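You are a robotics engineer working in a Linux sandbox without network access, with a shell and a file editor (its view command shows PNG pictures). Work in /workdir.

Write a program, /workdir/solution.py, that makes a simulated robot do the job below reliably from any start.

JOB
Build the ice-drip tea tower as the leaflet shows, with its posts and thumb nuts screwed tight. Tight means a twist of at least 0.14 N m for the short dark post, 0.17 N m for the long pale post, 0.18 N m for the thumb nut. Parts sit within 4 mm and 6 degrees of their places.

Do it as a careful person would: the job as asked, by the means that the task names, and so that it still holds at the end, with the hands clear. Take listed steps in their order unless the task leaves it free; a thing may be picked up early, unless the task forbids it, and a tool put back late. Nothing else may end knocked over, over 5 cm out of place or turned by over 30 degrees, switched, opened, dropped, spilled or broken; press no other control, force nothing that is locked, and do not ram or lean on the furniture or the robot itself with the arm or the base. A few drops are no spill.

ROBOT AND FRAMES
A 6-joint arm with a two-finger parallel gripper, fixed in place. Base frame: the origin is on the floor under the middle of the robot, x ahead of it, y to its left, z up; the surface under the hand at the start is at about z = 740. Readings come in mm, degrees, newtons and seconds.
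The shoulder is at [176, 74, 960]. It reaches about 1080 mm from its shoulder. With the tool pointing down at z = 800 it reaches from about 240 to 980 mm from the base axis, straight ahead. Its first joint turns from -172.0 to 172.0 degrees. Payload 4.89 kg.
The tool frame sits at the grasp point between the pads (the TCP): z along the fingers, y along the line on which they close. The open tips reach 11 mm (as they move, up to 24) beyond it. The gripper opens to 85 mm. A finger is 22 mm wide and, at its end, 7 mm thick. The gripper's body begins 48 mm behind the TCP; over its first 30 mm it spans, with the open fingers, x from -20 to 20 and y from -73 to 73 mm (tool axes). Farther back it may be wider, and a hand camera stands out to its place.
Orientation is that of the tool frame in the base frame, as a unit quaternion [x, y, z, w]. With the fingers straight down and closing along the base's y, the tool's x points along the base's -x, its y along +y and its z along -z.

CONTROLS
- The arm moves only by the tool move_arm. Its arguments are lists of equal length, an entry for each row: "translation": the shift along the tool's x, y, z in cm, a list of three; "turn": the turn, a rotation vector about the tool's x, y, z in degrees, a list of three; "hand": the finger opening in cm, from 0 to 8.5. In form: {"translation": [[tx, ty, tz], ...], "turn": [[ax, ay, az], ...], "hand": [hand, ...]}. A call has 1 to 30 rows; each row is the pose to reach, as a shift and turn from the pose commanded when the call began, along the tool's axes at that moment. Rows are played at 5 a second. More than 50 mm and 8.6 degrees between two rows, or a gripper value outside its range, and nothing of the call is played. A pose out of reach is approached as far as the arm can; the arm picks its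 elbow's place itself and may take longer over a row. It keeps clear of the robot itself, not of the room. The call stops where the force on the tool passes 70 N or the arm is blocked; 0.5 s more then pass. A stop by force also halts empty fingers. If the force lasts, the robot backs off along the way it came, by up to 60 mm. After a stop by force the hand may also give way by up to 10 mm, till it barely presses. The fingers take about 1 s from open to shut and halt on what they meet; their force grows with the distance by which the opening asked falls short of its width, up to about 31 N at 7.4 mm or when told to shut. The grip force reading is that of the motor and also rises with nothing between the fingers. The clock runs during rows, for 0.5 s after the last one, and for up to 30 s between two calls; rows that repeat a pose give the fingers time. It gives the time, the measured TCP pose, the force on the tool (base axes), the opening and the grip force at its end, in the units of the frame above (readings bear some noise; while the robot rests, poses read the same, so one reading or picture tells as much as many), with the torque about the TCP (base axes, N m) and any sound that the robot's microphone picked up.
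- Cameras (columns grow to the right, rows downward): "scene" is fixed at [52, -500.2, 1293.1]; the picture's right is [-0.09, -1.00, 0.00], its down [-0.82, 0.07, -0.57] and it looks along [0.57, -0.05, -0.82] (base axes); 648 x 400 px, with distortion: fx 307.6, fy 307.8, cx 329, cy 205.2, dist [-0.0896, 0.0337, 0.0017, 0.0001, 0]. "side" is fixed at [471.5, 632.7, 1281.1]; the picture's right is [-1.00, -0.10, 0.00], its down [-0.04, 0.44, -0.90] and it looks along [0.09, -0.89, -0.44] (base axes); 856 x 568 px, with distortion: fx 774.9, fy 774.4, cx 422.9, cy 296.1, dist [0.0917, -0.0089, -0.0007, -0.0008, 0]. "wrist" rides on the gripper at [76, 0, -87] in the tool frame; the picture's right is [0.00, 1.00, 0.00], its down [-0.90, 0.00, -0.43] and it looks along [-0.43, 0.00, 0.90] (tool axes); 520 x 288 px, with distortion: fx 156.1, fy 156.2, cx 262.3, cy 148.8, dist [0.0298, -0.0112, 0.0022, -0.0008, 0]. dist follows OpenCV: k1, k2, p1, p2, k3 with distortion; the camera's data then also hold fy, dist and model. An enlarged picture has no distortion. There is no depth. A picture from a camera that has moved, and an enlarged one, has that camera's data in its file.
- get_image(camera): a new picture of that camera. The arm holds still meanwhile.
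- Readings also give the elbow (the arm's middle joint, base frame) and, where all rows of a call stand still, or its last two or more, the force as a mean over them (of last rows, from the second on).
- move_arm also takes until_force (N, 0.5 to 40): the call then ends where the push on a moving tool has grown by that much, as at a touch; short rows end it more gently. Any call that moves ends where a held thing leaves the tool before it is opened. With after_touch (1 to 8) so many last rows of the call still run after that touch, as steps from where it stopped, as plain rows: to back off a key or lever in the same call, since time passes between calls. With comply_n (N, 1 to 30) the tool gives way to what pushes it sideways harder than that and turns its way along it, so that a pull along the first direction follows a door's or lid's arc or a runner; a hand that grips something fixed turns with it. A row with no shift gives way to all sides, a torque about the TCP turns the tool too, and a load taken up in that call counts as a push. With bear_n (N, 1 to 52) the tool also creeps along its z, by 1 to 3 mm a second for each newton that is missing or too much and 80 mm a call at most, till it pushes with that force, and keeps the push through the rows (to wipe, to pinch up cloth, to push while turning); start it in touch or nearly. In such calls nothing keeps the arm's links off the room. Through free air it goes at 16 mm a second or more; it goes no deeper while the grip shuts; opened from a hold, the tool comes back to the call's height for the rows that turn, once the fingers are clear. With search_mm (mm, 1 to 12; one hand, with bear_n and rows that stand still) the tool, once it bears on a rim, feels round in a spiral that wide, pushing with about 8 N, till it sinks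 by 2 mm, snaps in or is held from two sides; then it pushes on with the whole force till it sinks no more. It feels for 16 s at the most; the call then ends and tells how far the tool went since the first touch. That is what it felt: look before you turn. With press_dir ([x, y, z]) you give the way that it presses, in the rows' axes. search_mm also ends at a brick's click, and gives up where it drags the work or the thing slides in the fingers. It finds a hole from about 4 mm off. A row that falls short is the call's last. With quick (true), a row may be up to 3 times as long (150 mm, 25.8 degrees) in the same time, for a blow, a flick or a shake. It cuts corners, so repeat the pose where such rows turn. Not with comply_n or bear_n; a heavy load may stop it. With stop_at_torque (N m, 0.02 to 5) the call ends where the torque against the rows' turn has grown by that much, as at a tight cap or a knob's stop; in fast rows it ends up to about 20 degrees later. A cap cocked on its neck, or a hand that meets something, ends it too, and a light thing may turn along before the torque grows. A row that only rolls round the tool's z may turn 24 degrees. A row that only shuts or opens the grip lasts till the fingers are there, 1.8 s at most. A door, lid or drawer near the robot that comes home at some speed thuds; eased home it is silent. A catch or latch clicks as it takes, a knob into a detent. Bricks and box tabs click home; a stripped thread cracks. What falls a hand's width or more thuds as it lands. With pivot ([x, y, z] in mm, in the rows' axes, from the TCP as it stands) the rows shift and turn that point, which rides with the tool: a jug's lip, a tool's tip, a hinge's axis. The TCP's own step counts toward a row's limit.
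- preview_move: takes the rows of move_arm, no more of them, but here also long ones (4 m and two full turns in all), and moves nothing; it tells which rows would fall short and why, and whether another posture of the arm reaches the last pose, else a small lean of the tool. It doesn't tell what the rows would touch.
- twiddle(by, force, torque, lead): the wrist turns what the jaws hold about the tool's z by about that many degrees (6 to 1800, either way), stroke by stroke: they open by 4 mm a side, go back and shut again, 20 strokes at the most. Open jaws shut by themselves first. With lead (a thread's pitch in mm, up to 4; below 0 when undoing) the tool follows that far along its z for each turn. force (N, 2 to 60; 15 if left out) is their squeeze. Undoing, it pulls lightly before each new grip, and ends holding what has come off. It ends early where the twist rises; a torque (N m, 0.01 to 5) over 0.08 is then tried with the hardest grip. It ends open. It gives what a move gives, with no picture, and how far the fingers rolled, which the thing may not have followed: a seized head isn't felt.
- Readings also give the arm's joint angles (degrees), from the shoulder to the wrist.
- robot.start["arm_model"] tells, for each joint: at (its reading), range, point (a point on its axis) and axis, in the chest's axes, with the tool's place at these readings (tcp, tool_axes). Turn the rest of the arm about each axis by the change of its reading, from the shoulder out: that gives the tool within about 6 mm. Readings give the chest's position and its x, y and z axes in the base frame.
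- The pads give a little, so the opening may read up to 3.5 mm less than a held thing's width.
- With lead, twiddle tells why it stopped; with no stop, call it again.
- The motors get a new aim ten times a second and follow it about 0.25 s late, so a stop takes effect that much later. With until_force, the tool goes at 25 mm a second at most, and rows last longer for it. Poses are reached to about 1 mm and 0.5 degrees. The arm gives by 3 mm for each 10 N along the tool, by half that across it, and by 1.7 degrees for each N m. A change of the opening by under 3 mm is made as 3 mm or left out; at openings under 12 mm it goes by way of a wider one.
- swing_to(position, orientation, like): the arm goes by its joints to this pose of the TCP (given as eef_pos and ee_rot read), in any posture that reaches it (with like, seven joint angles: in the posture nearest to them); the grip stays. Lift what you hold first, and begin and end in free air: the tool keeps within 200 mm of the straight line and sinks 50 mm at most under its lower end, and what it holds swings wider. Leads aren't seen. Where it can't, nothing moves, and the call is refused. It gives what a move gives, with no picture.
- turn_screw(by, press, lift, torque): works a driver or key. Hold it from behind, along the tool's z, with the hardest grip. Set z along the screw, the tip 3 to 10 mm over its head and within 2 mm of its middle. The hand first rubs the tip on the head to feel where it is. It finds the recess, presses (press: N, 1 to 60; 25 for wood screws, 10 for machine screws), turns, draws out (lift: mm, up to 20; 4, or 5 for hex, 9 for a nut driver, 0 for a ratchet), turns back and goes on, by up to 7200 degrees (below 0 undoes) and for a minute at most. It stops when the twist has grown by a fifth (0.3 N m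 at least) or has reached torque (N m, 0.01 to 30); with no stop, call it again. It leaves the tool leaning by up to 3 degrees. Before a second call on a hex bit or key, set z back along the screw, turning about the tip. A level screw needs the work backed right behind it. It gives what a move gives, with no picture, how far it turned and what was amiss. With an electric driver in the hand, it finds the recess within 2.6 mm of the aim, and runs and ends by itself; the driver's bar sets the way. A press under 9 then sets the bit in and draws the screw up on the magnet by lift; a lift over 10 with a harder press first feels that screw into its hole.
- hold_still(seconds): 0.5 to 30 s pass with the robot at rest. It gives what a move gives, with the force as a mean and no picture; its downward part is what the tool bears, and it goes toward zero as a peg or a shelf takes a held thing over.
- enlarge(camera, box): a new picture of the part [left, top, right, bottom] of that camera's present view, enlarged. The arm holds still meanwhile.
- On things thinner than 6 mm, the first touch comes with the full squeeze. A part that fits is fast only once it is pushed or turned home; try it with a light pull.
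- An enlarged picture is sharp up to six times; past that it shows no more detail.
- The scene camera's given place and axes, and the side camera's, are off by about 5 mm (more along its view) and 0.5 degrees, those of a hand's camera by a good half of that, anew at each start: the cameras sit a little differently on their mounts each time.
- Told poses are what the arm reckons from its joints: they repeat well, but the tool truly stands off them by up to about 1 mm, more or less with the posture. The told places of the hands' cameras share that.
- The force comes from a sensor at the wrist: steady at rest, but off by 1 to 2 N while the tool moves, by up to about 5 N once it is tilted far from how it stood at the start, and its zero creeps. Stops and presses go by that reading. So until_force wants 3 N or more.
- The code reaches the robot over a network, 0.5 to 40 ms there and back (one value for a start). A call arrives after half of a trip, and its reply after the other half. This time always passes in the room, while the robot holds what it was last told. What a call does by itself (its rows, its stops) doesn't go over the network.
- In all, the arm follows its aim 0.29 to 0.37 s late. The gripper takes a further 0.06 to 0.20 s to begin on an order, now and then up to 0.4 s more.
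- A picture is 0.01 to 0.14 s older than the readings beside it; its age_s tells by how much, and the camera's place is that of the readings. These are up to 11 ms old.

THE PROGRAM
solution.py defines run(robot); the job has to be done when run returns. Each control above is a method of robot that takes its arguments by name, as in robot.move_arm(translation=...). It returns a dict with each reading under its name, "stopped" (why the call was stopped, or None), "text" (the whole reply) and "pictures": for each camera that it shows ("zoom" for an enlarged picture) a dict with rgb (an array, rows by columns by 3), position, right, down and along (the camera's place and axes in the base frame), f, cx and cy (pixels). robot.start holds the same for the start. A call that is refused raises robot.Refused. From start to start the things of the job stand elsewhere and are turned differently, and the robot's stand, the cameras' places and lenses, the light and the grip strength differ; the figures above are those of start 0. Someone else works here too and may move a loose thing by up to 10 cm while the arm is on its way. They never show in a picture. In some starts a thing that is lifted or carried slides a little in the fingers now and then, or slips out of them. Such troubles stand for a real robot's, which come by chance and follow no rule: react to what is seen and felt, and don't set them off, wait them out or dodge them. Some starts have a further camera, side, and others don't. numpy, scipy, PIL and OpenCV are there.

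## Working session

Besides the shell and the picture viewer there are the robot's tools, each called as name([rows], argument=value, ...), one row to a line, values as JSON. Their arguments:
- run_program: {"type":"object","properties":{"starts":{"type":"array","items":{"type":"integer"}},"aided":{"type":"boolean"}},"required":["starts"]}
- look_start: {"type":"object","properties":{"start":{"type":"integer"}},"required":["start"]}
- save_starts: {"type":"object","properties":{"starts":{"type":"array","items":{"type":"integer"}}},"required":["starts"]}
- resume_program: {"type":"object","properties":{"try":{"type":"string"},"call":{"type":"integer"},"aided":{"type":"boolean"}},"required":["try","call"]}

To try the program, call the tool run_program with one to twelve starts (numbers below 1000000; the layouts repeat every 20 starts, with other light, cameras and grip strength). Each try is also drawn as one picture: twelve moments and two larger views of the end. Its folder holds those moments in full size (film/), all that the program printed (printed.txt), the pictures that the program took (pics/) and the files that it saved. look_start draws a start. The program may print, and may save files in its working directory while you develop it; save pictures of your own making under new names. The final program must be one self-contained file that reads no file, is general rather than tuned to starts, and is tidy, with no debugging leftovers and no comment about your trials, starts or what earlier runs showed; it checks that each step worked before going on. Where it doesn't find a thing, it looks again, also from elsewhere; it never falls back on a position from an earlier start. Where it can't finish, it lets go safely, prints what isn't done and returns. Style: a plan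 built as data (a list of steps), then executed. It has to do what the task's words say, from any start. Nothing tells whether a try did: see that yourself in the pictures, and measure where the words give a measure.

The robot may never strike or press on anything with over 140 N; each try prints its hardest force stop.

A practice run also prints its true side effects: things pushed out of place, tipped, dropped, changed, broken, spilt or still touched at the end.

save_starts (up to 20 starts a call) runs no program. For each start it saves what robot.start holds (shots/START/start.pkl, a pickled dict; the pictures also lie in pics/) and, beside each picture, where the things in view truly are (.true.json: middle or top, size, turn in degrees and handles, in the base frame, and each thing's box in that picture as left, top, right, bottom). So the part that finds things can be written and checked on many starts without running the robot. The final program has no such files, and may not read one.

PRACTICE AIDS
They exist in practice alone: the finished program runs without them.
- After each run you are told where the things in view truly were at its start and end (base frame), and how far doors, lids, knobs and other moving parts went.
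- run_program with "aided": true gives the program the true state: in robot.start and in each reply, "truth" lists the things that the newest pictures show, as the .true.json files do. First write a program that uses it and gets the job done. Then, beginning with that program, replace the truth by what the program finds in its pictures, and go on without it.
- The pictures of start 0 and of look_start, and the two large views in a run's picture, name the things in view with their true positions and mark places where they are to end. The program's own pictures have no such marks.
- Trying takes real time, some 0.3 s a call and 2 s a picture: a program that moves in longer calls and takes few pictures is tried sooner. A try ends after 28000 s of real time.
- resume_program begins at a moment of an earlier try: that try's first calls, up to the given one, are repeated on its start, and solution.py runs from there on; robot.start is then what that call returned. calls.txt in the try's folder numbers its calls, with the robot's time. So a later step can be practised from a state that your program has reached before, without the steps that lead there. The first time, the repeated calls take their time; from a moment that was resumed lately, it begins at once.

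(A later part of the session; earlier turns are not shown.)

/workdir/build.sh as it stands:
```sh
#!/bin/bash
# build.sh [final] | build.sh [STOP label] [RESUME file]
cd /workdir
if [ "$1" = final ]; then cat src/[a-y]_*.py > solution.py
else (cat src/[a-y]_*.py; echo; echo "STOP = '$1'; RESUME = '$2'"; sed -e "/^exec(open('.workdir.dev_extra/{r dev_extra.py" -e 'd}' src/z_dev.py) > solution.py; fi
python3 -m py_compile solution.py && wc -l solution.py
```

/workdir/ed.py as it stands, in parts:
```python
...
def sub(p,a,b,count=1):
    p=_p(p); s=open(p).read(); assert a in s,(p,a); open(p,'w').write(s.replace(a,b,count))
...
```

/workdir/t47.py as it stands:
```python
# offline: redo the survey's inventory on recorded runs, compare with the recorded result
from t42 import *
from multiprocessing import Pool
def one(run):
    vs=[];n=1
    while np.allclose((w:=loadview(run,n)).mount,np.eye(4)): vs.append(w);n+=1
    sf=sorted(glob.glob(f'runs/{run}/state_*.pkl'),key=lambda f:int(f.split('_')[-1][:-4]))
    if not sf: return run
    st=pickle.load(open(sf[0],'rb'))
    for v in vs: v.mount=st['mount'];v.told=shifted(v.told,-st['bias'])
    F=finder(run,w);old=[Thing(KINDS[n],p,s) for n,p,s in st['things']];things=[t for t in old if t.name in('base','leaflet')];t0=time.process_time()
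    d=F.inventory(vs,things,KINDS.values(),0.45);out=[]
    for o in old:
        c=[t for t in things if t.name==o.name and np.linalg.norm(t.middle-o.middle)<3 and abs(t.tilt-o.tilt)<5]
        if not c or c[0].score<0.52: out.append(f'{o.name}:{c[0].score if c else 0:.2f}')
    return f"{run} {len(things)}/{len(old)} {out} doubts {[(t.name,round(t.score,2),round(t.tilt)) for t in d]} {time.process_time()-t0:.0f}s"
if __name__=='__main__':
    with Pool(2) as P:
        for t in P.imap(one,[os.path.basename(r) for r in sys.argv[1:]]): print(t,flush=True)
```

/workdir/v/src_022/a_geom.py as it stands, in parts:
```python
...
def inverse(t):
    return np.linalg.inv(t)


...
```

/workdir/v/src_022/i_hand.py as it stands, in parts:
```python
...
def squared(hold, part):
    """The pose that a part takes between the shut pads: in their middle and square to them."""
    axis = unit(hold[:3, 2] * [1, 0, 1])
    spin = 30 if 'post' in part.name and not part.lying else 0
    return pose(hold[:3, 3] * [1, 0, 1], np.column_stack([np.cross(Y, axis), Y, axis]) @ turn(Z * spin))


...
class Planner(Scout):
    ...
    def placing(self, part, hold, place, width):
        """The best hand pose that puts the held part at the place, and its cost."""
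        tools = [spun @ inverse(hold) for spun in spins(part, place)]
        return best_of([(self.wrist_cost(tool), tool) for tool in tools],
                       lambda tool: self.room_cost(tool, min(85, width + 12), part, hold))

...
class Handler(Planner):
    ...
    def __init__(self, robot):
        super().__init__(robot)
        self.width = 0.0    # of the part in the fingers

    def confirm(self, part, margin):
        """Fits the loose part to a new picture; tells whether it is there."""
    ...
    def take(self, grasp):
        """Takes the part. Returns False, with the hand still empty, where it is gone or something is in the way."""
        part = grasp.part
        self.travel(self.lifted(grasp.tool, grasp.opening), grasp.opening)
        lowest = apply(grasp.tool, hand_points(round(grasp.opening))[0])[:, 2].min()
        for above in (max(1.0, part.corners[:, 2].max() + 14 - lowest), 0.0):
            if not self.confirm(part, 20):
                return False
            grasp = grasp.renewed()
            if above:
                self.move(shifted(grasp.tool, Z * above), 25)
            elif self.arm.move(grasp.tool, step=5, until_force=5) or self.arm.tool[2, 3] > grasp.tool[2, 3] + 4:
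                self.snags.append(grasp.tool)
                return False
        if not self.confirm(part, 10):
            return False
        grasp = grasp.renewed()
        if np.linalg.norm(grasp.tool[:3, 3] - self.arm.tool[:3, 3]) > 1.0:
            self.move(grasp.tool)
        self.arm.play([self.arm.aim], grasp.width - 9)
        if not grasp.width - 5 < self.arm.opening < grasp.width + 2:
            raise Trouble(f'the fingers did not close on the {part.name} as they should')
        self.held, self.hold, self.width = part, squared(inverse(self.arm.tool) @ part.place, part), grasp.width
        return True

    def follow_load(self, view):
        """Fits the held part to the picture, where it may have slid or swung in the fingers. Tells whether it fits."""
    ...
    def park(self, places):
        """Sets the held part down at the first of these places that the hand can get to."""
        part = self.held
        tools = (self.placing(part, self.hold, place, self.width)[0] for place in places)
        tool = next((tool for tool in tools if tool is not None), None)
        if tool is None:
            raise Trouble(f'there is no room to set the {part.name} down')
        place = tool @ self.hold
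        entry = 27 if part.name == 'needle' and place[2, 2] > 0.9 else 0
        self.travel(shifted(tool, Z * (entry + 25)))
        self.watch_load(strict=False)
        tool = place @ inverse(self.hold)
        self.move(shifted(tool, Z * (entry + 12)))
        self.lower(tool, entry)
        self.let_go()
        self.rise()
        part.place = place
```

```bash
cd /workdir && cat src/e_find.py
```

```text
# ----------------------------------------------------------------------------
# Finding things
# ----------------------------------------------------------------------------

CELL = 4.0
GRID = np.stack([*np.meshgrid(np.arange(-1100, 1400, CELL), np.arange(-1300, 1300, CELL), indexing='ij')], -1)
GRID = np.dstack([GRID, np.full(GRID.shape[:2], TABLE)])


def chroma(rgb):
    logs = np.log(rgb + 6.0)
    return np.stack([logs[..., 0] - logs[..., 1], logs[..., 2] - logs[..., 1]], -1)


def table_chroma(rgb):
    """The chroma of the table: a grey that many of the brighter pixels share, less yellow than floor and walls."""
    values = chroma(rgb[rgb[..., 1] > 45])
    counts, *sides = np.histogram2d(*values.T, bins=(40, 32), range=[[-0.2, 0.2], [-0.3, 0.02]])
    counts = ndimage.gaussian_filter(counts, 1.5) * np.exp(sides[1][1:] / 0.06)
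    grey = np.array([side[i] + 0.005 for side, i in zip(sides, np.unravel_index(counts.argmax(), counts.shape))])
    for _ in range(2):
        grey = np.median(values[np.linalg.norm(values - grey, axis=1) < 0.06], axis=0)
    return grey


def largest_patch(mask):
    labels, count = ndimage.label(mask)
    return labels == 1 + np.bincount(labels.ravel(), minlength=2)[1:].argmax()


def table_votes(view, grey):
    """For each cell of the grid: above zero where the picture shows bare table, below where it shows other things."""
    pixels = view.project(GRID)
    rgb = view.sample(view.rgb, pixels)
    bare = (np.linalg.norm(chroma(rgb) - grey, axis=-1) < 0.09) & (rgb[..., 1] > 35)
    return view.inside(pixels) * np.where(bare, 1, -0.6)


def table_top(votes):
    """The cells that the table's top covers, as far as it has been seen."""
    bare = largest_patch(ndimage.binary_opening(votes > 0, iterations=5))
    top = np.zeros(bare.shape, np.uint8)
    if bare.any():
        cv2.fillConvexPoly(top, cv2.convexHull(np.argwhere(bare)[:, ::-1].astype(np.int32)), 1)
    return top > 0


def ramp(values, zero, one):
    return np.clip((values - zero) / (one - zero), 0, 1)


# How well a pixel suits a colour, from its red and blue (both against the table's) and its brightness.
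COLOURS = {
    'red': lambda r, b, light: ramp(r, 0.45, 0.7) * ramp(b + 0.6 * r, -0.05, 0.15),
    'blue': lambda r, b, light: ramp(b, 0.07, 0.2),
    'glass': lambda r, b, light: ramp(r, -0.025, -0.07) * ramp(b, 0.2, 0.1),
    'brown': lambda r, b, light: ramp(r, 0.12, 0.24) * ramp(b + 1.5 * r, -0.08, 0.05) * ramp(b + 0.45 * r, 0.2, 0.05),
    'pale': lambda r, b, light: ramp(r, 0.07, 0.13) * ramp(b + 1.2 * r, 0.05, -0.03) * ramp(b, -0.9, -0.65),
    'brass': lambda r, b, light: ramp(b + 2.2 * np.maximum(r, 0), -0.03, -0.2) * ramp(b, -0.15, -0.3),
    'grey': lambda r, b, light: ramp(np.abs(r - 0.05), 0.13, 0.08) * ramp(np.abs(b + 0.05), 0.2, 0.12),
    'slate': lambda r, b, light: ramp(np.abs(r - 0.04), 0.14, 0.08) * ramp(np.abs(b), 0.2, 0.12) * ramp(light, 1.1, 0.5),
    'print': lambda r, b, light: ramp(np.abs(r - 0.07), 0.09, 0.04) * ramp(np.abs(b + 0.07), 0.2, 0.12),
    'black': lambda r, b, light: ramp(light, 0.55, 0.3) * ramp(r, 0.45, 0.3),
}


class Kind:
    """What the parts of one name share: colour, number, the turn after which they look the same, ways to rest."""

    def __init__(self, name, colour, count, symmetry, tilts, rare_tilts=(), shape=None):
        self.name, self.colour, self.count, self.symmetry = name, colour, count, symmetry
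        self.tilts, self.rare_tilts = tilts, rare_tilts
        self.shape = shape or SHAPES[name]


KINDS = {kind.name: kind for kind in (
    Kind('base', 'slate', 1, 180, (0,)),
    Kind('rack', 'pale', 1, 360, (0,)),
    Kind('shelf', 'brown', 2, 180, (0,)),
    Kind('leaflet', 'print', 1, 360, (60,)),
    Kind('ring', 'red', 2, 0, (0,), (180, 54)),
    Kind('plate', 'blue', 1, 0, (0,), (180, 90)),
    Kind('dark post', 'brown', 2, 60, (90,), (0,)),
    Kind('lid', 'brown', 1, 0, (0,), (180, 90)),
    Kind('pale post', 'pale', 2, 60, (0,), (90,)),
    Kind('nut', 'brass', 2, 0, (0,), (180, 90)),
    Kind('beaker', 'glass', 1, 0, (0,), (90, 180)),
    Kind('ice funnel', 'glass', 1, 0, (0, 90), (51, 180)),
    Kind('basket', 'grey', 1, 0, (0,), (78, 180)),
    Kind('leaf funnel', 'grey', 1, 0, (0, 90, 57), (180,)),
    Kind('needle', 'black', 1, 0, (0,), (85, 180)),
)}
LIKELY = 0.45   # a score above which a find is believed
SURE = 0.6      # a score above which no better candidate is sought
RAISED = {'shelf': 12.0, 'needle': 5.0}     # by the slats and by the rack's floor

# Stems that tell a part from its likes: from where to where on its axis, the colour, and whether the part has one.
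STEMS = {'needle': (10, 78, 'brass', True), 'ice funnel': (5, 20, 'glass', True), 'beaker': (-21, -6, 'glass', False)}


class Thing:
    def __init__(self, kind, place, score=1.0):
        self.kind, self.name, self.shape = kind, kind.name, kind.shape
        self.place, self.score = place, score

    @property
    def middle(self):
        return apply(self.place, Z * self.shape.height / 2)

    @property
    def tilt(self):
        return angle_between(self.place[:3, 2], Z)

    @property
    def fallen(self):
        return self.tilt > 20

    @property
    def lying(self):
        return self.fallen and self.tilt < 160

    @property
    def corners(self):
        return apply(self.place, self.shape.corners)

    @property
    def solids(self):
        return self.shape.placed(self.place)


def best_find(things):
    return max(things, key=lambda thing: thing.score)


def solids_near(things, point):
    return [solid for thing in things if flat_distance(thing.middle, point) < 120 + thing.shape.radius
            for solid in thing.solids]


def clearance(points, solids):
    """How far each point lies outside the nearest of the convex solids (a little less near corners)."""
    result = np.full(points.shape[:-1], np.inf)
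    for planes in solids:
        result = np.minimum(result, (points @ planes[:, :3].T + planes[:, 3]).max(-1))
    return result


def resting(kind, spot, yaw, tilt, floor=TABLE):
    """The place of a part that rests on the floor with its middle over the spot."""
    rotation = turn(Z * yaw) @ turn(Y * tilt)
    middle = rotation[:, 2] * kind.shape.height / 2
    lowest = (kind.shape.corners @ rotation[2]).min()
    return pose([spot[0] - middle[0], spot[1] - middle[1], floor - lowest], rotation)


class Finder:
    """Looks for parts in pictures: colour proposes spots, edges settle the place."""

    def __init__(self, grey, table):
        self.grey = grey
        self.cells = table
        self.box = ndimage.find_objects(table.astype(int))[0]

    def on_table(self, points):
        cells = np.clip(((points - GRID[0, 0])[..., :2] / CELL).round().astype(int), 0, np.array(GRID.shape[:2]) - 1)
        return self.cells[cells[..., 0], cells[..., 1]]

    def tint(self, view, colour):
        """How well each pixel of the view suits the colour."""
        if 'shades' not in view.fields:
            shades = chroma(view.rgb) - self.grey
            bare = (np.linalg.norm(shades, axis=2) < 0.06) & (view.rgb[..., 1] > 35)
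            level = 100.0
            if bare.mean() > 0.15:
                shades, level = shades - np.median(shades[bare], axis=0), np.percentile(view.rgb[bare, 1], 65)
            view.fields['shades'] = shades[..., 0], shades[..., 1], view.rgb[..., 1] / level
        if colour not in view.fields:
            values = COLOURS[colour](*view.fields['shades']).astype(np.float32)
            if colour == 'print':
                busy = cv2.GaussianBlur(np.linalg.norm(view.field(0.5), axis=2), (0, 0), 8)
                values = np.minimum(1, 1.5 * cv2.GaussianBlur(values, (0, 0), 4)) * ramp(busy, 0.15, 0.35)
            view.fields[colour] = values.astype(np.float32)
        return view.fields[colour]

    def spots(self, kind, height, views, others, area=None):
        """Spots that are worth a closer search, the likeliest first."""
        places = GRID[self.box] + Z * height
        free = self.cells[self.box].copy()
        if area is not None:
            free &= np.linalg.norm((places - area[0])[..., :2], axis=-1) < area[1]
        points = places[free]
        total, seen = np.zeros((2, len(points)))
        for view in views:
            pixels = view.project(points)
            values = self.tint(view, kind.colour) * ~view.claimed(others, kind)
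            if kind.colour == 'grey':
                values = values * np.linalg.norm(view.field(0.5), axis=2) ** 2
            inside = view.inside(pixels)
            behind = view.eye + (points[inside] - view.eye) * (view.eye[2] - TABLE) / (view.eye[2] - TABLE - height)
            weight = np.where(self.on_table(behind), 1.0, 0.15)
            total[inside] += weight * values[tuple(pixels[inside].round().astype(int).T[::-1])]
            seen += inside
        likely = np.zeros(free.shape)
        likely[free] = total / (seen + 0.3)
        size = min(kind.shape.radius, 50.0) * 0.6 / CELL
        likely = ndimage.gaussian_filter(likely, size) - 0.7 * ndimage.gaussian_filter(likely, 4 * size)
        peaks = (likely == ndimage.maximum_filter(likely, int(3 * size) | 1)) & free & (likely > 0.02)
        return places[peaks][np.argsort(-likely[peaks])]

    @staticmethod
    def best_views(point, views, count=4):
        def framing(view):
            pixel = view.project(point)
            return min(40.0, np.minimum(pixel, view.size - pixel).min() / view.scale(point)) + view.scale(point)
        return [v for v in sorted(views, key=framing, reverse=True)[:count] if framing(v) > 0]

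    def sweep(self, kind, place, views, radius, step, covers=(), plane=(X, Y)):
        """The best shift of the place in the plane within the radius, and its merit."""
        line = np.arange(-radius, radius + 0.1, step)
        shifts = np.array([[x, y] for x in line for y in line if x * x + y * y <= 1.2 * radius ** 2]) @ plane
        edge, edges, tint, tints = np.zeros((4, len(shifts)))
        for view in views:
            points, _, normals = view.outline(kind.shape, place, covers)
            if len(points) > 3:
                some = slice(None, None, 1 + len(points) // 90)
                doubled = np.c_[normals[:, 0] ** 2 - normals[:, 1] ** 2, 2 * normals[:, 0] * normals[:, 1]][some]
                pixels = view.project(points[some] + shifts[:, None])
                field = view.field(0.45 * step * view.scale(place[:3, 3]))
                edge += ((view.sample(field, pixels) * doubled).sum(2) * view.inside(pixels)).sum(1)
                edges += view.inside(pixels).sum(1)
            points = kind.shape.surface(place, view.eye, view.covers + list(covers))
            if len(points):
                pixels = view.project(points + shifts[:, None])
                tint += (view.sample(self.tint(view, kind.colour), pixels) * view.inside(pixels)).sum(1)
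                tints += view.inside(pixels).sum(1)
        merit = edge / (edges + 15) + 0.4 * tint / (tints + 3)
        return shifted(place, shifts[merit.argmax()]), merit.max()

    def tinted(self, colour, views, shown):
        """The share of points that have the colour, half if there are none. `shown` gives them for each view."""
        values = [0.5]
        for view in views:
            pixels = view.project(shown(view))
            if view.inside(pixels).any():
                values.extend(view.sample(self.tint(view, colour), pixels[view.inside(pixels)][None])[0])
        return float(np.mean(values))

    def judge_stem(self, kind, place, views, covers):
        """How well the pictures bear out that the part has its stem, or has none, where that shows beside its body."""
        low, high, colour, present = STEMS[kind.name]
        axis = apply(place, np.linspace(low * Z, high * Z, 6))
        body = [solid for solid in kind.shape.placed(place) if clearance(axis, [solid]).min() > 0]
        share = self.tinted(colour, views, lambda view: axis[
            ~hidden(axis, view.eye, view.covers + covers, -1.0) & ~hidden(2 * axis - view.eye, view.eye, body, -3.0)])
        return 0.4 + 0.6 * ramp(share if present else 1 - share, 0.15, 0.45)

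    def judge(self, kind, place, views, covers):
        """From 0 to 1: how well edges and colour bear out a part at this place."""
        share, count = support(kind.shape, place, views, covers)
        colour = self.tinted(kind.colour, views, lambda view: kind.shape.surface(place, view.eye, view.covers + covers))
        stem = self.judge_stem(kind, place, views, covers) if kind.name in STEMS else 1.0
        bare, covered = (sum(len(kind.shape.edges(place, view.eye, solids)[0]) for view in views[:2])
                         for solids in ((), covers))
        return float(share * min(1.0, count / max(0.3 * bare, 0.5 * covered, 12)) * ramp(colour, 0.05, 0.5) * stem)

    def settle(self, kind, place, views, others):
        """A part refined from a place that is right to a few millimetres, still resting as it does."""
        covers = solids_near(others, place[:3, 3])
        round_ = kind.symmetry == 0 and abs(place[2, 2]) > 0.99
        lean = 0.4 * (kind.name == 'needle')
        slack = [8, 8, 0, lean, lean, 0 if round_ else 8]
        coarse = (9.0, 6.0, 4.0) if kind.shape.radius > 200 else ()
        place = refine(kind.shape, place, views, slack, covers=covers, reaches=coarse + REACHES)
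        return Thing(kind, place, self.judge(kind, place, views, covers))

    def seek(self, kind, place, views, others, radius):
        """The like, from a place that may be off by as much as the radius."""
        swept = self.sweep(kind, place, views, radius, radius / 9, solids_near(others, place[:3, 3]))[0]
        return best_find(self.settle(kind, start, views, others) for start in (place, swept))

    def search(self, kind, spot, tilt, floor, views, others, keen=False):
        """The part that best explains the pictures near the spot, with this tilt. A keen search is narrow but fine."""
        size = kind.shape.radius
        radius, step, stride = ((170, 14, 6) if size > 200 else (45, 5, 6) if size > 60 else
                                (12, 1.5, 10) if keen else (24, 4, 12))
        period = kind.symmetry if tilt % 180 == 0 else 360
        yaws = np.arange(0, max(period, 1), stride)
        if kind.name == 'leaflet':
            yaws = bearing(-spot) + np.arange(-60, 61, stride)
        views = self.best_views(np.array([*spot[:2], floor + 20]), views)
        coloured = kind.shape.skin[:, 0].mean(0)
        places = [resting(kind, spot, yaw, tilt, floor) for yaw in yaws]
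        places = [shifted(place, (spot - apply(place, coloured)) * [1, 1, 0]) for place in places]
        tried = sorted((self.sweep(kind, place, views[:3], radius, step) for place in places), key=lambda fit: -fit[1])
        found = [self.settle(kind, self.sweep(kind, place, views, step, step / 2)[0], views, others)
                 for place, _ in tried[:10 if keen else 3]]
        best = best_find(found)
        if 60 < tilt < 120 or kind.name == 'rack':
            reversed_ = nudged(best.place, pose(apply(best.place, coloured)), [0, 0, 0, 0, 0, 180])
            best = best_find([best, self.settle(kind, self.sweep(kind, reversed_, views, 12, 2)[0], views, others)])
        if 0.25 < best.score < SURE and size <= 60 and not keen:
            best = best_find([best, self.search(kind, apply(best.place, coloured), tilt, floor, views, others, True)])
        return best

    def candidates(self, kind, tilts, views, others, area=None, floor=None, limit=4, enough=1):
        """Places where a part of this kind may be, the best first."""
        found = []
        for tilt in tilts:
            level = TABLE + RAISED.get(kind.name, 0) * (tilt == 0) if floor is None else floor
            place = resting(kind, (0, 0), 0, tilt, level)
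            height = min(np.percentile(apply(place, kind.shape.skin[:, 0])[:, 2], 70), level + 90) - TABLE
            for spot in self.spots(kind, height, views, others, area)[:limit]:
                sure = [t for t in found if t.score > SURE]
                if len(sure) < enough and not any(flat_distance(t.middle, spot) < 25 for t in sure):
                    thing = self.search(kind, spot, tilt, level, views, others)
                    if not any(overlap(thing, other) for other in others + sure):
                        found.append(thing)
        return sorted(found, key=lambda thing: -thing.score)

    def inventory(self, views, things, kinds, least):
        """Adds to the things what the pictures show of these kinds. Returns the doubtful candidates."""
        doubtful = []
        for kind in kinds:
            while lacking := kind.count - sum(t.kind is kind for t in things):
                found = self.candidates(kind, kind.tilts, views, things, enough=lacking)
                if not found or found[0].score < least:
                    found += self.candidates(kind, kind.rare_tilts, views, things, limit=3)
                    doubtful += sorted(found, key=lambda thing: -thing.score)[:lacking + 2]
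                    break
                for thing in found[:lacking]:
                    if thing.score >= least and not any(overlap(thing, other) for other in things):
                        things.append(thing)
        return doubtful

    def propped(self, thing, views, others):
        """The thing with its height and tilt left free, where that explains the pictures clearly better."""
        kind, covers = thing.kind, solids_near(others, thing.middle)
        step = min(15.0, 500 / max(kind.shape.radius, kind.shape.height / 2))
        best, bar = thing, thing.score + 0.06
        for tip in [np.zeros(3)] + [size * step * heading(a) for size in (1, 2) for a in range(0, 360, 60)]:
            place = nudged(thing.place, pose(thing.middle), [0, 0, 0, *tip])
            place = shifted(place, Z * (thing.corners[:, 2].min() - apply(place, kind.shape.corners)[:, 2].min()))
            place = self.sweep(kind, place, views, 12, 2, covers)[0]
            place = refine(kind.shape, place, views, [6, 6, 6, 8, 8, 8], covers=covers, reaches=(4.0,) + REACHES)
            sunk = TABLE - apply(place, kind.shape.corners)[:, 2].min()
            fit = self.settle(kind, shifted(place, Z * max(0.0, sunk)), views, others)
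            if fit.score > bar and sunk < 4 and not any(overlap(fit, t) for t in others):
                best, bar = fit, fit.score
        return best

    def likeliest(self, found, views, others):
        """The best of these finds at each of a few spots, the best first. One that is upside down counts less."""
        def ranked(things):
            return sorted(things, key=lambda thing: 0.05 * (thing.tilt > 150) - thing.score)

        found, chosen = ranked(found), []
        found = found[:1 if found and found[0].score > SURE else 4]
        for thing in ranked(self.propped(thing, views, others) for thing in found):
            if thing.score > 0.18 and all(flat_distance(thing.middle, other.middle) > 30 for other in chosen):
                chosen.append(thing)
        return chosen

    @staticmethod
    def floors(kind, others, spot, radius):
        """The heights at which a part may rest near the spot, each with the thing that bears it there, if any."""
        levels = [(level, None) for level in sorted({TABLE, TABLE + RAISED.get(kind.name, 0)})]
        return levels + [(other.corners[:, 2].max() - 10 * (other.name == 'base'), other) for other in others
                         if other.name in ('base', 'rack', 'shelf') and flat_distance(other.middle, spot) < 100 + radius]

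    def locate(self, kind, views, others, area, guesses=()):
        """The likeliest places of a part that may have come to rest anyhow in the area (a spot and a radius)."""
        found = [self.settle(kind, place, views, others) for place in guesses]
        for floor, under in self.floors(kind, others, *area):
            if not any(thing.score > SURE for thing in found):
                things = self.candidates(kind, kind.tilts + kind.rare_tilts, views, others, area, floor)
                found += [thing for thing in things
                          if under is None or clearance(np.append(thing.middle[:2], floor - 1), under.solids) < 0]
        return self.likeliest(found, views, others)

    def scrutinize(self, doubt, views, others):
        """The like, for a part that is about where this doubtful find is."""
        kind, spot = doubt.kind, apply(doubt.place, doubt.shape.skin[:, 0]).mean(0)
        found = [self.search(kind, spot, tilt, doubt.corners[:, 2].min(), views, others, keen=True)
                 for tilt in kind.tilts + kind.rare_tilts]
        found = [thing for thing in found if not any(overlap(thing, other) for other in others)]
        return self.likeliest(found + [self.settle(kind, doubt.place, views, others)], views, others)


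def overlap(a, b):
    """Whether two things cannot both be where they are thought to be."""
    if {a.name, b.name} == {'needle', 'rack'}:
        return False
    return any(clearance(apply(p.place, np.vstack([p.shape.skin[:, 0], Z * p.shape.height * 0.7])), q.solids).min() < -2.5
               for p, q in ((a, b), (b, a)))
```

```bash
cd /workdir && rm -f inject.on && python3 - <<'E'
from ed import *
sub('i_hand',"""        self.width = 0.0    # of the part in the fingers
""","""        self.width = 0.0    # of the part in the fingers
        self.source = None  # the place that it was taken from
""")
sub('i_hand',"""        self.held, self.hold, self.width = part, squared(inverse(self.arm.tool) @ part.place, part), grasp.width
        return True
""","""        self.held, self.hold, self.width = part, squared(inverse(self.arm.tool) @ part.place, part), grasp.width
        self.source = self.arm.tool @ self.hold
        return True
""")
sub('i_hand','''        """Sets the held part down at the first of these places that the hand can get to."""
        part = self.held
        tools = (self.placing(part, self.hold, place, self.width)[0] for place in places)
''','''        """Sets the held part down at the first of these places that the hand can get to, or else where it came from."""
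        part = self.held
        tools = (self.placing(part, self.hold, place, self.width)[0] for place in places + [self.source])
''')
E
cat src/z_dev.py | head -100; cat dev_extra.py; (time python3 t47.py runs/022_* ) 2>&1 | tail -30
```

```text
# ---------------- development hooks (not part of the final program) ----------------
import pickle, time, traceback, os
np.set_printoptions(precision=2, suppress=True, linewidth=200)
_log = open('log.txt', 'w')
_S = dict(calls=0, pics=0, t=0.0, b=None, depth=0, truth=None)
def LOG(*a):
    print(f"[{_S['t']:6.1f} c{_S['calls']} p{_S['pics']}]" + ' ' * _S['depth'], *a, file=_log, flush=True)
def P6(T):
    return f"{T[:3,3].round(1)} r{turn_vector(T).round(1)}"
def brief(x):
    if isinstance(x, Thing): return f"<{x.name} {x.middle.round(1)} tilt{x.tilt:.0f} s{x.score:.2f}>"
    if isinstance(x, Grasp): return f"<grasp {x.part.name} yaw{x.yaw:.0f} lean{x.lean} skew{x.skew:.0f} open{x.opening:.0f} along{x.along}>"
    if isinstance(x, Step): return x.label
    if isinstance(x, View): return f"view{getattr(x,'number','')}"
    if isinstance(x, np.ndarray) and x.shape == (4, 4): return f"T{x[:3,3].round(1)}"
    if isinstance(x, (tuple, list)): return '(' + ','.join(brief(y) for y in x[:6]) + ')'
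    if isinstance(x, float): return f"{x:.2f}"
    return str(x)
class _Robot:
    def __init__(self, robot):
        self._r = robot; self.start = robot.start; self.Refused = robot.Refused
    def __getattr__(self, name):
        f = getattr(self._r, name)
        def call(**k):
            r = f(**k); _S['calls'] += 1
            if r.get('truth'): _S['truth'] = r['truth']
            if 't' in r: _S['t'] = r['t']
            if name == 'enlarge': _S['pics'] += 1
            elif name == 'move_arm':
                o = {a: b for a, b in k.items() if a not in ('translation', 'turn', 'hand')}
                if any(x.startswith('out of reach') for x in r): LOG('  !! SHORT', r['out of reach, approached as far as the arm can'], np.array(r['eef_pos']))
                if o or r['stopped'] or r.get('sound') or abs(k['hand'][-1] - _S.get('hand', 0)) > 0.1 and len(k['hand']) == 1:
                    LOG('  . move', len(k['hand']), 'hand', round(k['hand'][-1] * 10, 1), o or '', (r['stopped'] or '').replace('the force on the tool changed by as much as was asked', 'TOUCH').split('; the commanded')[0], r.get('the tool went since the first touch', ''), np.array(r['eef_pos']), 'F', np.array(r['force']), 'op', r['opening'], r['gripper_force'], r.get('sound', '') or '')
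                _S['hand'] = k['hand'][-1]
            else: LOG('  .', name, k, ' | '.join(l for l in r['text'].split('\n') if not l.startswith(('ee_rot', 'joint', 'elbow', 'chest', 'gripper_f', 'force')))[:900])
            return r
        return call
def _trace(cls, *names):
    for name in names:
        def make(f, name):
            def g(self, *a, **k):
                LOG('>', name, *[brief(x) for x in a]); _S['depth'] += 1; t0 = time.process_time()
                try: r = f(self, *a, **k)
                finally: _S['depth'] -= 1
                dt = time.process_time() - t0
                if r is not None or dt > 3: LOG('<', name, brief(r), f'cpu{dt:.1f}' if dt > 1 else '')
                return r
            return g
        if hasattr(cls, name): setattr(cls, name, make(getattr(cls, name), name))
def _state():
    b = _S['b']
    return dict(things=[(t.name, t.place.copy(), t.score) for t in b.room.things], mount=b.camera.mount.copy(), tool=b.arm.tool.copy(), opening=b.arm.opening,
                held=None if b.held is None else b.room.things.index(b.held), hold=b.hold, built={k: b.room.things.index(v) for k, v in b.built.items()},
                grey=None if b.finder is None else b.finder.grey, bias=b.camera.bias.copy(), on_tool=b.camera.on_tool.copy(), truth=_S['truth'])
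_take = Camera.take
def take(self, box):
    v = _take(self, box); v.number = _S['pics']
    os.makedirs('views', exist_ok=True)
    pickle.dump(dict(told=v.told, f=v.f, centre=v.centre, rgb=cv2.imencode('.png', v.raw)[1], covers=v.covers, state=_state()), open(f'views/{v.number:03d}.pkl', 'wb'))
    return v
Camera.take = take
_init = View.__init__
def init(self, picture, *a):
    _init(self, picture, *a); self.raw = picture['rgb']
View.__init__ = init
_binit = Builder.__init__
def binit(self, robot):
    _binit(self, robot); _S['b'] = self
    if RESUME:
        st = pickle.load(open(RESUME, 'rb'))
        self.room.things += [Thing(KINDS[n], p, s) for n, p, s in st['things']]
        self.built = {k: self.room.things[i] for k, i in st['built'].items()}
        self.camera.mount[:] = st['mount']; self.camera.bias = st['bias']; self.camera.on_tool = st['on_tool']
        self.finder = Finder(st['grey'], np.unpackbits(st['cells'])[:GRID[..., 0].size].reshape(GRID.shape[:2]) > 0)
        self.survey = lambda: self.built['base']
        PLAN[:] = [s for s in PLAN if s.label not in self.built]
Builder.__init__ = binit
_put = Builder.carry_out
def put(self, step):
    st = _state(); st['cells'] = np.packbits(self.finder.cells)
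    pickle.dump(st, open(f"state_{_S['calls']}.pkl", 'wb'))
    if STOP == step.label: raise SystemError('dev stop')
    return _put(self, step)
Builder.carry_out = put
exec(open('/workdir/dev_extra.py').read())
_run = run
def run(robot):
    if RESUME:
        robot.start.update({k: v for k, v in pickle.load(open(os.path.dirname(RESUME) + '/start.pkl', 'rb')).items() if k not in robot.start or k in ('pictures', 'arm_model')})
    pickle.dump(dict(robot.start), open('start.pkl', 'wb'))
    _S['truth'] = robot.start.get('truth')
    try: _run(_Robot(robot))
    except Exception:
        LOG(traceback.format_exc()); print(traceback.format_exc()[-300:])
    if _S['b'] is not None: print('built', len(_S['b'].built) - 1, 't', _S['t'])
def true_of(part):
    c = [t for t in _S['truth'] or () if t['name'].endswith(part.name) and np.linalg.norm(t['centre'] - part.middle) < 25]
    return (f"TRUE d{(c[0]['centre'] - part.middle).round(1)} tilt{c[0]['tilt']}") if c else ''
_watch = Handler.watch_load
def watch(self, *a, **k):
    h = self.hold.copy(); r = _watch(self, *a, **k); c = apply(inverse(h), Z * 15)
    LOG('  track', brief(r), 'change', (apply(self.hold, c) - Z * 15).round(1), turn_vector(self.hold @ inverse(h))[:2].round(1), 'sup', brief(support(self.held.shape, self.held.place, [r], solids_near(self.room.apart_from(self.held), self.held.middle))[0]), f'z{self.held.place[2,3]-TABLE:.1f} tilt{self.held.tilt:.1f}', true_of(self.held)); return r
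Handler.watch_load = watch
_confirm = Handler.confirm
def confirm(self, part, *a):
    p = part.place.copy(); m = part.middle; r = _confirm(self, part, *a)
    LOG('  confirm', 'view%d' % _S['pics'], r, brief(part), 'moved', (part.middle - m).round(1), turn_vector(part.place @ inverse(p))[2].round(1), true_of(part)); return r
Handler.confirm = confirm
_ct = Builder.locate_tower
def ct(self, step, views, *a):
    p = self.built['base'].place.copy(); r = _ct(self, step, views, *a); b = self.built['base']
    LOG('  tower', brief(views), r, 'base moved', (b.place - p)[:2, 3].round(1), turn_vector(b.place @ inverse(p))[2].round(2), true_of(b)); return r
Builder.locate_tower = ct
_fm = Builder.fit_member
def fm(self, part, views, *a):
    r = _fm(self, part, views, *a); b = self.built['base']; t = Thing(part.kind, r[1])
    LOG('  member', brief(views), part.name, brief(r[0]), 'on base', apply(inverse(b.place), r[1][:3, 3]).round(1), f'tilt{t.tilt:.1f}', true_of(t)); return r
Builder.fit_member = fm
_sv = Scout.survey
def sv(self):
    r = _sv(self); LOG('mount', P6(self.camera.mount), 'bias', self.camera.bias)
    for t in self.room.things: LOG('   ', brief(t))
    return r
Scout.survey = sv
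_lo = Finder.locate
def lo(self, kind, views, *a):
    r = _lo(self, kind, views, *a); LOG('  locate', kind.name, brief(views), brief(r), true_of(r[0]) if r else ''); return r
Finder.locate = lo
_sc = Finder.scrutinize
def sc(self, doubt, views, *a):
    r = _sc(self, doubt, views, *a); LOG('  locate closer', brief(views), brief(r), true_of(r[0]) if r else ''); return r
Finder.scrutinize = sc
_tinit = Trouble.__init__
def tinit(self, *a):
    _tinit(self, *a); LOG('!! TROUBLE', *a)
Trouble.__init__ = tinit
_trace(Builder, 'put', 'take', 'park', 'screw', 'insert', 'choose', 'find_again', 'survey', 'scan_table', 'recover', 'centre', 'look_for')
if os.path.exists('/workdir/inject.on'): exec(open('/workdir/inject.py').read())
022_start80 20/20 [] doubts [] 17s
022_start82 19/20 ['base:0.48', 'beaker:0.49', 'ice funnel:0.00'] doubts [('ice funnel', 0.42, 0), ('ice funnel', 0.2, 180), ('ice funnel', 0.19, 51)] 17s
022_start84 19/20 ['ice funnel:0.00'] doubts [('ice funnel', 0.43, 0), ('ice funnel', 0.28, 180), ('ice funnel', 0.18, 51)] 16s
022_start86 19/20 ['beaker:0.49', 'ice funnel:0.00'] doubts [('ice funnel', 0.41, 0), ('ice funnel', 0.28, 180), ('ice funnel', 0.21, 90)] 9s
022_start87 19/20 ['ice funnel:0.00'] doubts [('ice funnel', 0.43, 0), ('ice funnel', 0.26, 180), ('ice funnel', 0.19, 90)] 15s
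022_start88 20/20 [] doubts [] 14s
022_start89 20/20 ['ice funnel:0.49'] doubts [] 10s
022_start91 20/20 ['ice funnel:0.47'] doubts [] 13s

real	0m59.595s
user	1m55.887s
sys	0m0.883s
```

```bash
cd /workdir && grep -h "ice funnel\|beaker" runs/022_start8[2467]/log.txt | grep -v "confirm\|take\|put\|choose" | head -30; cat t47.py; cat t42.py
```

```text
[  81.3 c46 p22]     locate ice funnel (view21,view22) (<ice funnel [ 353.4 -826.1  786. ] tilt0 s0.56>) TRUE d[0.6 1.1 0. ] tilt0
[ 101.7 c52 p25]     locate closer (view23,view24,view25) (<ice funnel [ 353.  -825.5  787. ] tilt0 s0.62>) TRUE d[ 1.   0.5 -1. ] tilt0
[ 101.7 c52 p25]      <beaker [ 511.  -687.2  773. ] tilt0 s0.49>
[ 101.7 c52 p25]      <ice funnel [ 353.  -825.5  787. ] tilt0 s0.62>
[ 424.1 c147 p52]  > insert beaker
[ 445.9 c160 p56]    member (view55,view56) beaker 0.65 on base [ 0.2 -0.4 18. ] tilt0.0 TRUE d[0.4 0.3 0. ] tilt0
[ 445.9 c160 p56]    member (view55,view56) beaker 0.66 on base [ 0.5 -0.  18.6] tilt0.5 TRUE d[ 0.7  0.3 -0.6] tilt0
[1676.8 c614 p197]  > insert ice funnel
[1700.6 c627 p201]    member (view200,view201) ice funnel 0.57 on base [ -0.    0.5 199. ] tilt0.0 TRUE d[0.7 0.4 0. ] tilt0
[1700.6 c627 p201]    member (view200,view201) ice funnel 0.59 on base [ -0.1   0.9 199.7] tilt0.4 TRUE d[ 0.7  0.6 -0.7] tilt0
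[  79.0 c47 p22]     locate ice funnel (view21,view22) (<ice funnel [ 428.9 -695.7  786. ] tilt0 s0.44>) TRUE d[0.1 1.7 0. ] tilt0
[  99.5 c54 p25]     locate closer (view23,view24,view25) (<ice funnel [ 429.2 -695.7  786. ] tilt0 s0.50>) TRUE d[-0.2  1.7  0. ] tilt0
[  99.5 c54 p25]      <beaker [ 570.7 -528.2  773. ] tilt0 s0.53>
[  99.5 c54 p25]      <ice funnel [ 429.2 -695.7  786. ] tilt0 s0.50>
[ 539.6 c219 p72]  > insert beaker
[ 558.9 c232 p76]    member (view75,view76) beaker 0.65 on base [ 0.9 -0.6 18. ] tilt0.0 TRUE d[-0.3  1.   0. ] tilt0
[ 558.9 c232 p76]    member (view75,view76) beaker 0.66 on base [ 0.5 -0.4 18.6] tilt0.4 TRUE d[-0.4  1.2 -0.6] tilt0
[1476.5 c553 p174]  > insert ice funnel
[1498.5 c566 p178]    member (view177,view178) ice funnel 0.57 on base [ -0.9  -0.5 199. ] tilt0.0 TRUE d[0.1 1.2 0. ] tilt0
[1498.5 c566 p178]    member (view177,view178) ice funnel 0.58 on base [ -1.1  -0.2 199.7] tilt0.2 TRUE d[ 0.   1.2 -0.7] tilt0
[  74.2 c41 p19]     locate ice funnel (view18,view19) (<ice funnel [ 418.8 -898.7  786. ] tilt0 s0.63>) TRUE d[ 0.2 -0.3  0. ] tilt0
[  86.6 c47 p22]     locate closer (view20,view21,view22) (<ice funnel [ 418.7 -898.4  786. ] tilt0 s0.59>) TRUE d[ 0.3 -0.6  0. ] tilt0
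[  86.6 c47 p22]      <beaker [ 169.4 -797.3  773. ] tilt0 s0.49>
[  86.6 c47 p22]      <ice funnel [ 418.7 -898.4  786. ] tilt0 s0.59>
[ 443.6 c164 p56]  > insert beaker
[ 466.7 c177 p60]    member (view59,view60) beaker 0.69 on base [-0.5 -0.5 18. ] tilt0.0 TRUE d[-0.  -0.1  0. ] tilt0
[ 466.7 c177 p60]    member (view59,view60) beaker 0.69 on base [-0.3 -0.4 18. ] tilt0.2 TRUE d[ 0.1 -0.1 -0. ] tilt0
[1444.5 c511 p165]  > insert ice funnel
[1468.6 c524 p169]    member (view168,view169) ice funnel 0.56 on base [ -0.5   0.6 199. ] tilt0.0 TRUE d[0.  0.6 0. ] tilt0
[1468.6 c524 p169]    member (view168,view169) ice funnel 0.56 on base [ -0.6   0.9 198.6] tilt0.2 TRUE d[0.1 0.7 0.4] tilt0
# offline: redo the survey's inventory on recorded runs, compare with the recorded result
from t42 import *
from multiprocessing import Pool
def one(run):
    vs=[];n=1
    while np.allclose((w:=loadview(run,n)).mount,np.eye(4)): vs.append(w);n+=1
    sf=sorted(glob.glob(f'runs/{run}/state_*.pkl'),key=lambda f:int(f.split('_')[-1][:-4]))
    if not sf: return run
    st=pickle.load(open(sf[0],'rb'))
    for v in vs: v.mount=st['mount'];v.told=shifted(v.told,-st['bias'])
    F=finder(run,w);old=[Thing(KINDS[n],p,s) for n,p,s in st['things']];things=[t for t in old if t.name in('base','leaflet')];t0=time.process_time()
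    d=F.inventory(vs,things,KINDS.values(),0.45);out=[]
    for o in old:
        c=[t for t in things if t.name==o.name and np.linalg.norm(t.middle-o.middle)<3 and abs(t.tilt-o.tilt)<5]
        if not c or c[0].score<0.52: out.append(f'{o.name}:{c[0].score if c else 0:.2f}')
    return f"{run} {len(things)}/{len(old)} {out} doubts {[(t.name,round(t.score,2),round(t.tilt)) for t in d]} {time.process_time()-t0:.0f}s"
if __name__=='__main__':
    with Pool(2) as P:
        for t in P.imap(one,[os.path.basename(r) for r in sys.argv[1:]]): print(t,flush=True)
from dev import *
def finder(run,v):
    sc=[];n=1
    while np.allclose((w:=loadview(run,n)).mount,np.eye(4)) and not w.st['things']: sc.append(w);n+=1
    return Finder(v.st['grey'],table_top(sum(table_votes(w,v.st['grey']) for w in sc)))
if __name__=='__main__':
    run='019_start45';vs=[loadview(run,n) for n in (59,60)];v=vs[-1];F=finder(run,v);k=KINDS['basket']
    print(F.on_table(np.array([124,-500,740.])),[ (t.name,t.middle.round()) for t in v.things if flat_distance(t.middle,[124,-500])<120])
    for h in (20,35): print(F.spots(k,h,vs,v.things,(np.array([124,-500,760]),170))[:6])
    for t in F.candidates(k,(0,78,180),vs,v.things,(np.array([124,-500,760]),170)): print(t.middle,t.tilt,t.score)
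    t=F.search(k,np.array([124,-500,760.]),78,TABLE,vs,v.things);print(t.middle,t.tilt,t.score)
```

```bash
cd /workdir && ./build.sh && rm -rf v/src_023 && cp -r src v/src_023 && cat lg.sh
```

```text
2164 solution.py
#!/bin/bash
# lg.sh RUN : only the noteworthy lines
python3 - "$@" <<'P'
import sys,re
for run in sys.argv[1:]:
    print('==',run);step=''
    for l in open(f'/workdir/runs/{run}/log.txt'):
        s=re.sub(r' +',' ',re.sub(r'^\[ *(\d+)\.\d (c\d+) p\d+\] +',r'\1 \2 ',l.rstrip()))
        if m:=re.search(r'> put (.*)',l): step=m[1].strip();continue
        nums=lambda t:[abs(float(x)) for x in t.split()]
        show=any(k in l for k in ('TROUBLE','SHORT','INJECT','> recover','> centre','> find_again','locate ','Error','File ','search_mm','left the tool',' False','thud','crack','blocked'))
        if (m:=re.search(r'TRUE d\[(.*?)\]',l)) and max(nums(m[1]))>2.2: show=True
        if m:=re.search(r'change \[(.*?)\] \[(.*?)\] sup (\S+)',l): show|=max(nums(m[1]))>2 or max(nums(m[2]))>2 or float(m[3])<0.5
        if m:=re.search(r'base moved \[(.*?)\] (\S+)',l): show|=max(nums(m[1]))>5
        if m:=re.search(r'member \S+ [a-z ]+ (\S+) on base',l): show|=float(m[1])<0.55
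        if m:=re.search(r'confirm.* s(0\.\d+)>',l): show|=float(m[1])<0.42
        if m:=re.search(r'< choose.*lean(-?\d+) skew(\d+)',l): show|=int(m[2])>14 and 'dark' not in step
        if 'twiddle' in l: show='stopped' in l and 'torque asked' not in l or "-1800" in l
        if show:
            s=re.sub(r"\{'bear_n.*?\} ",'SEARCH ',s).replace('it sank and bears again, or is held from two sides','sank')
            print(f'{step[:12]}:',s[:190])
P
```

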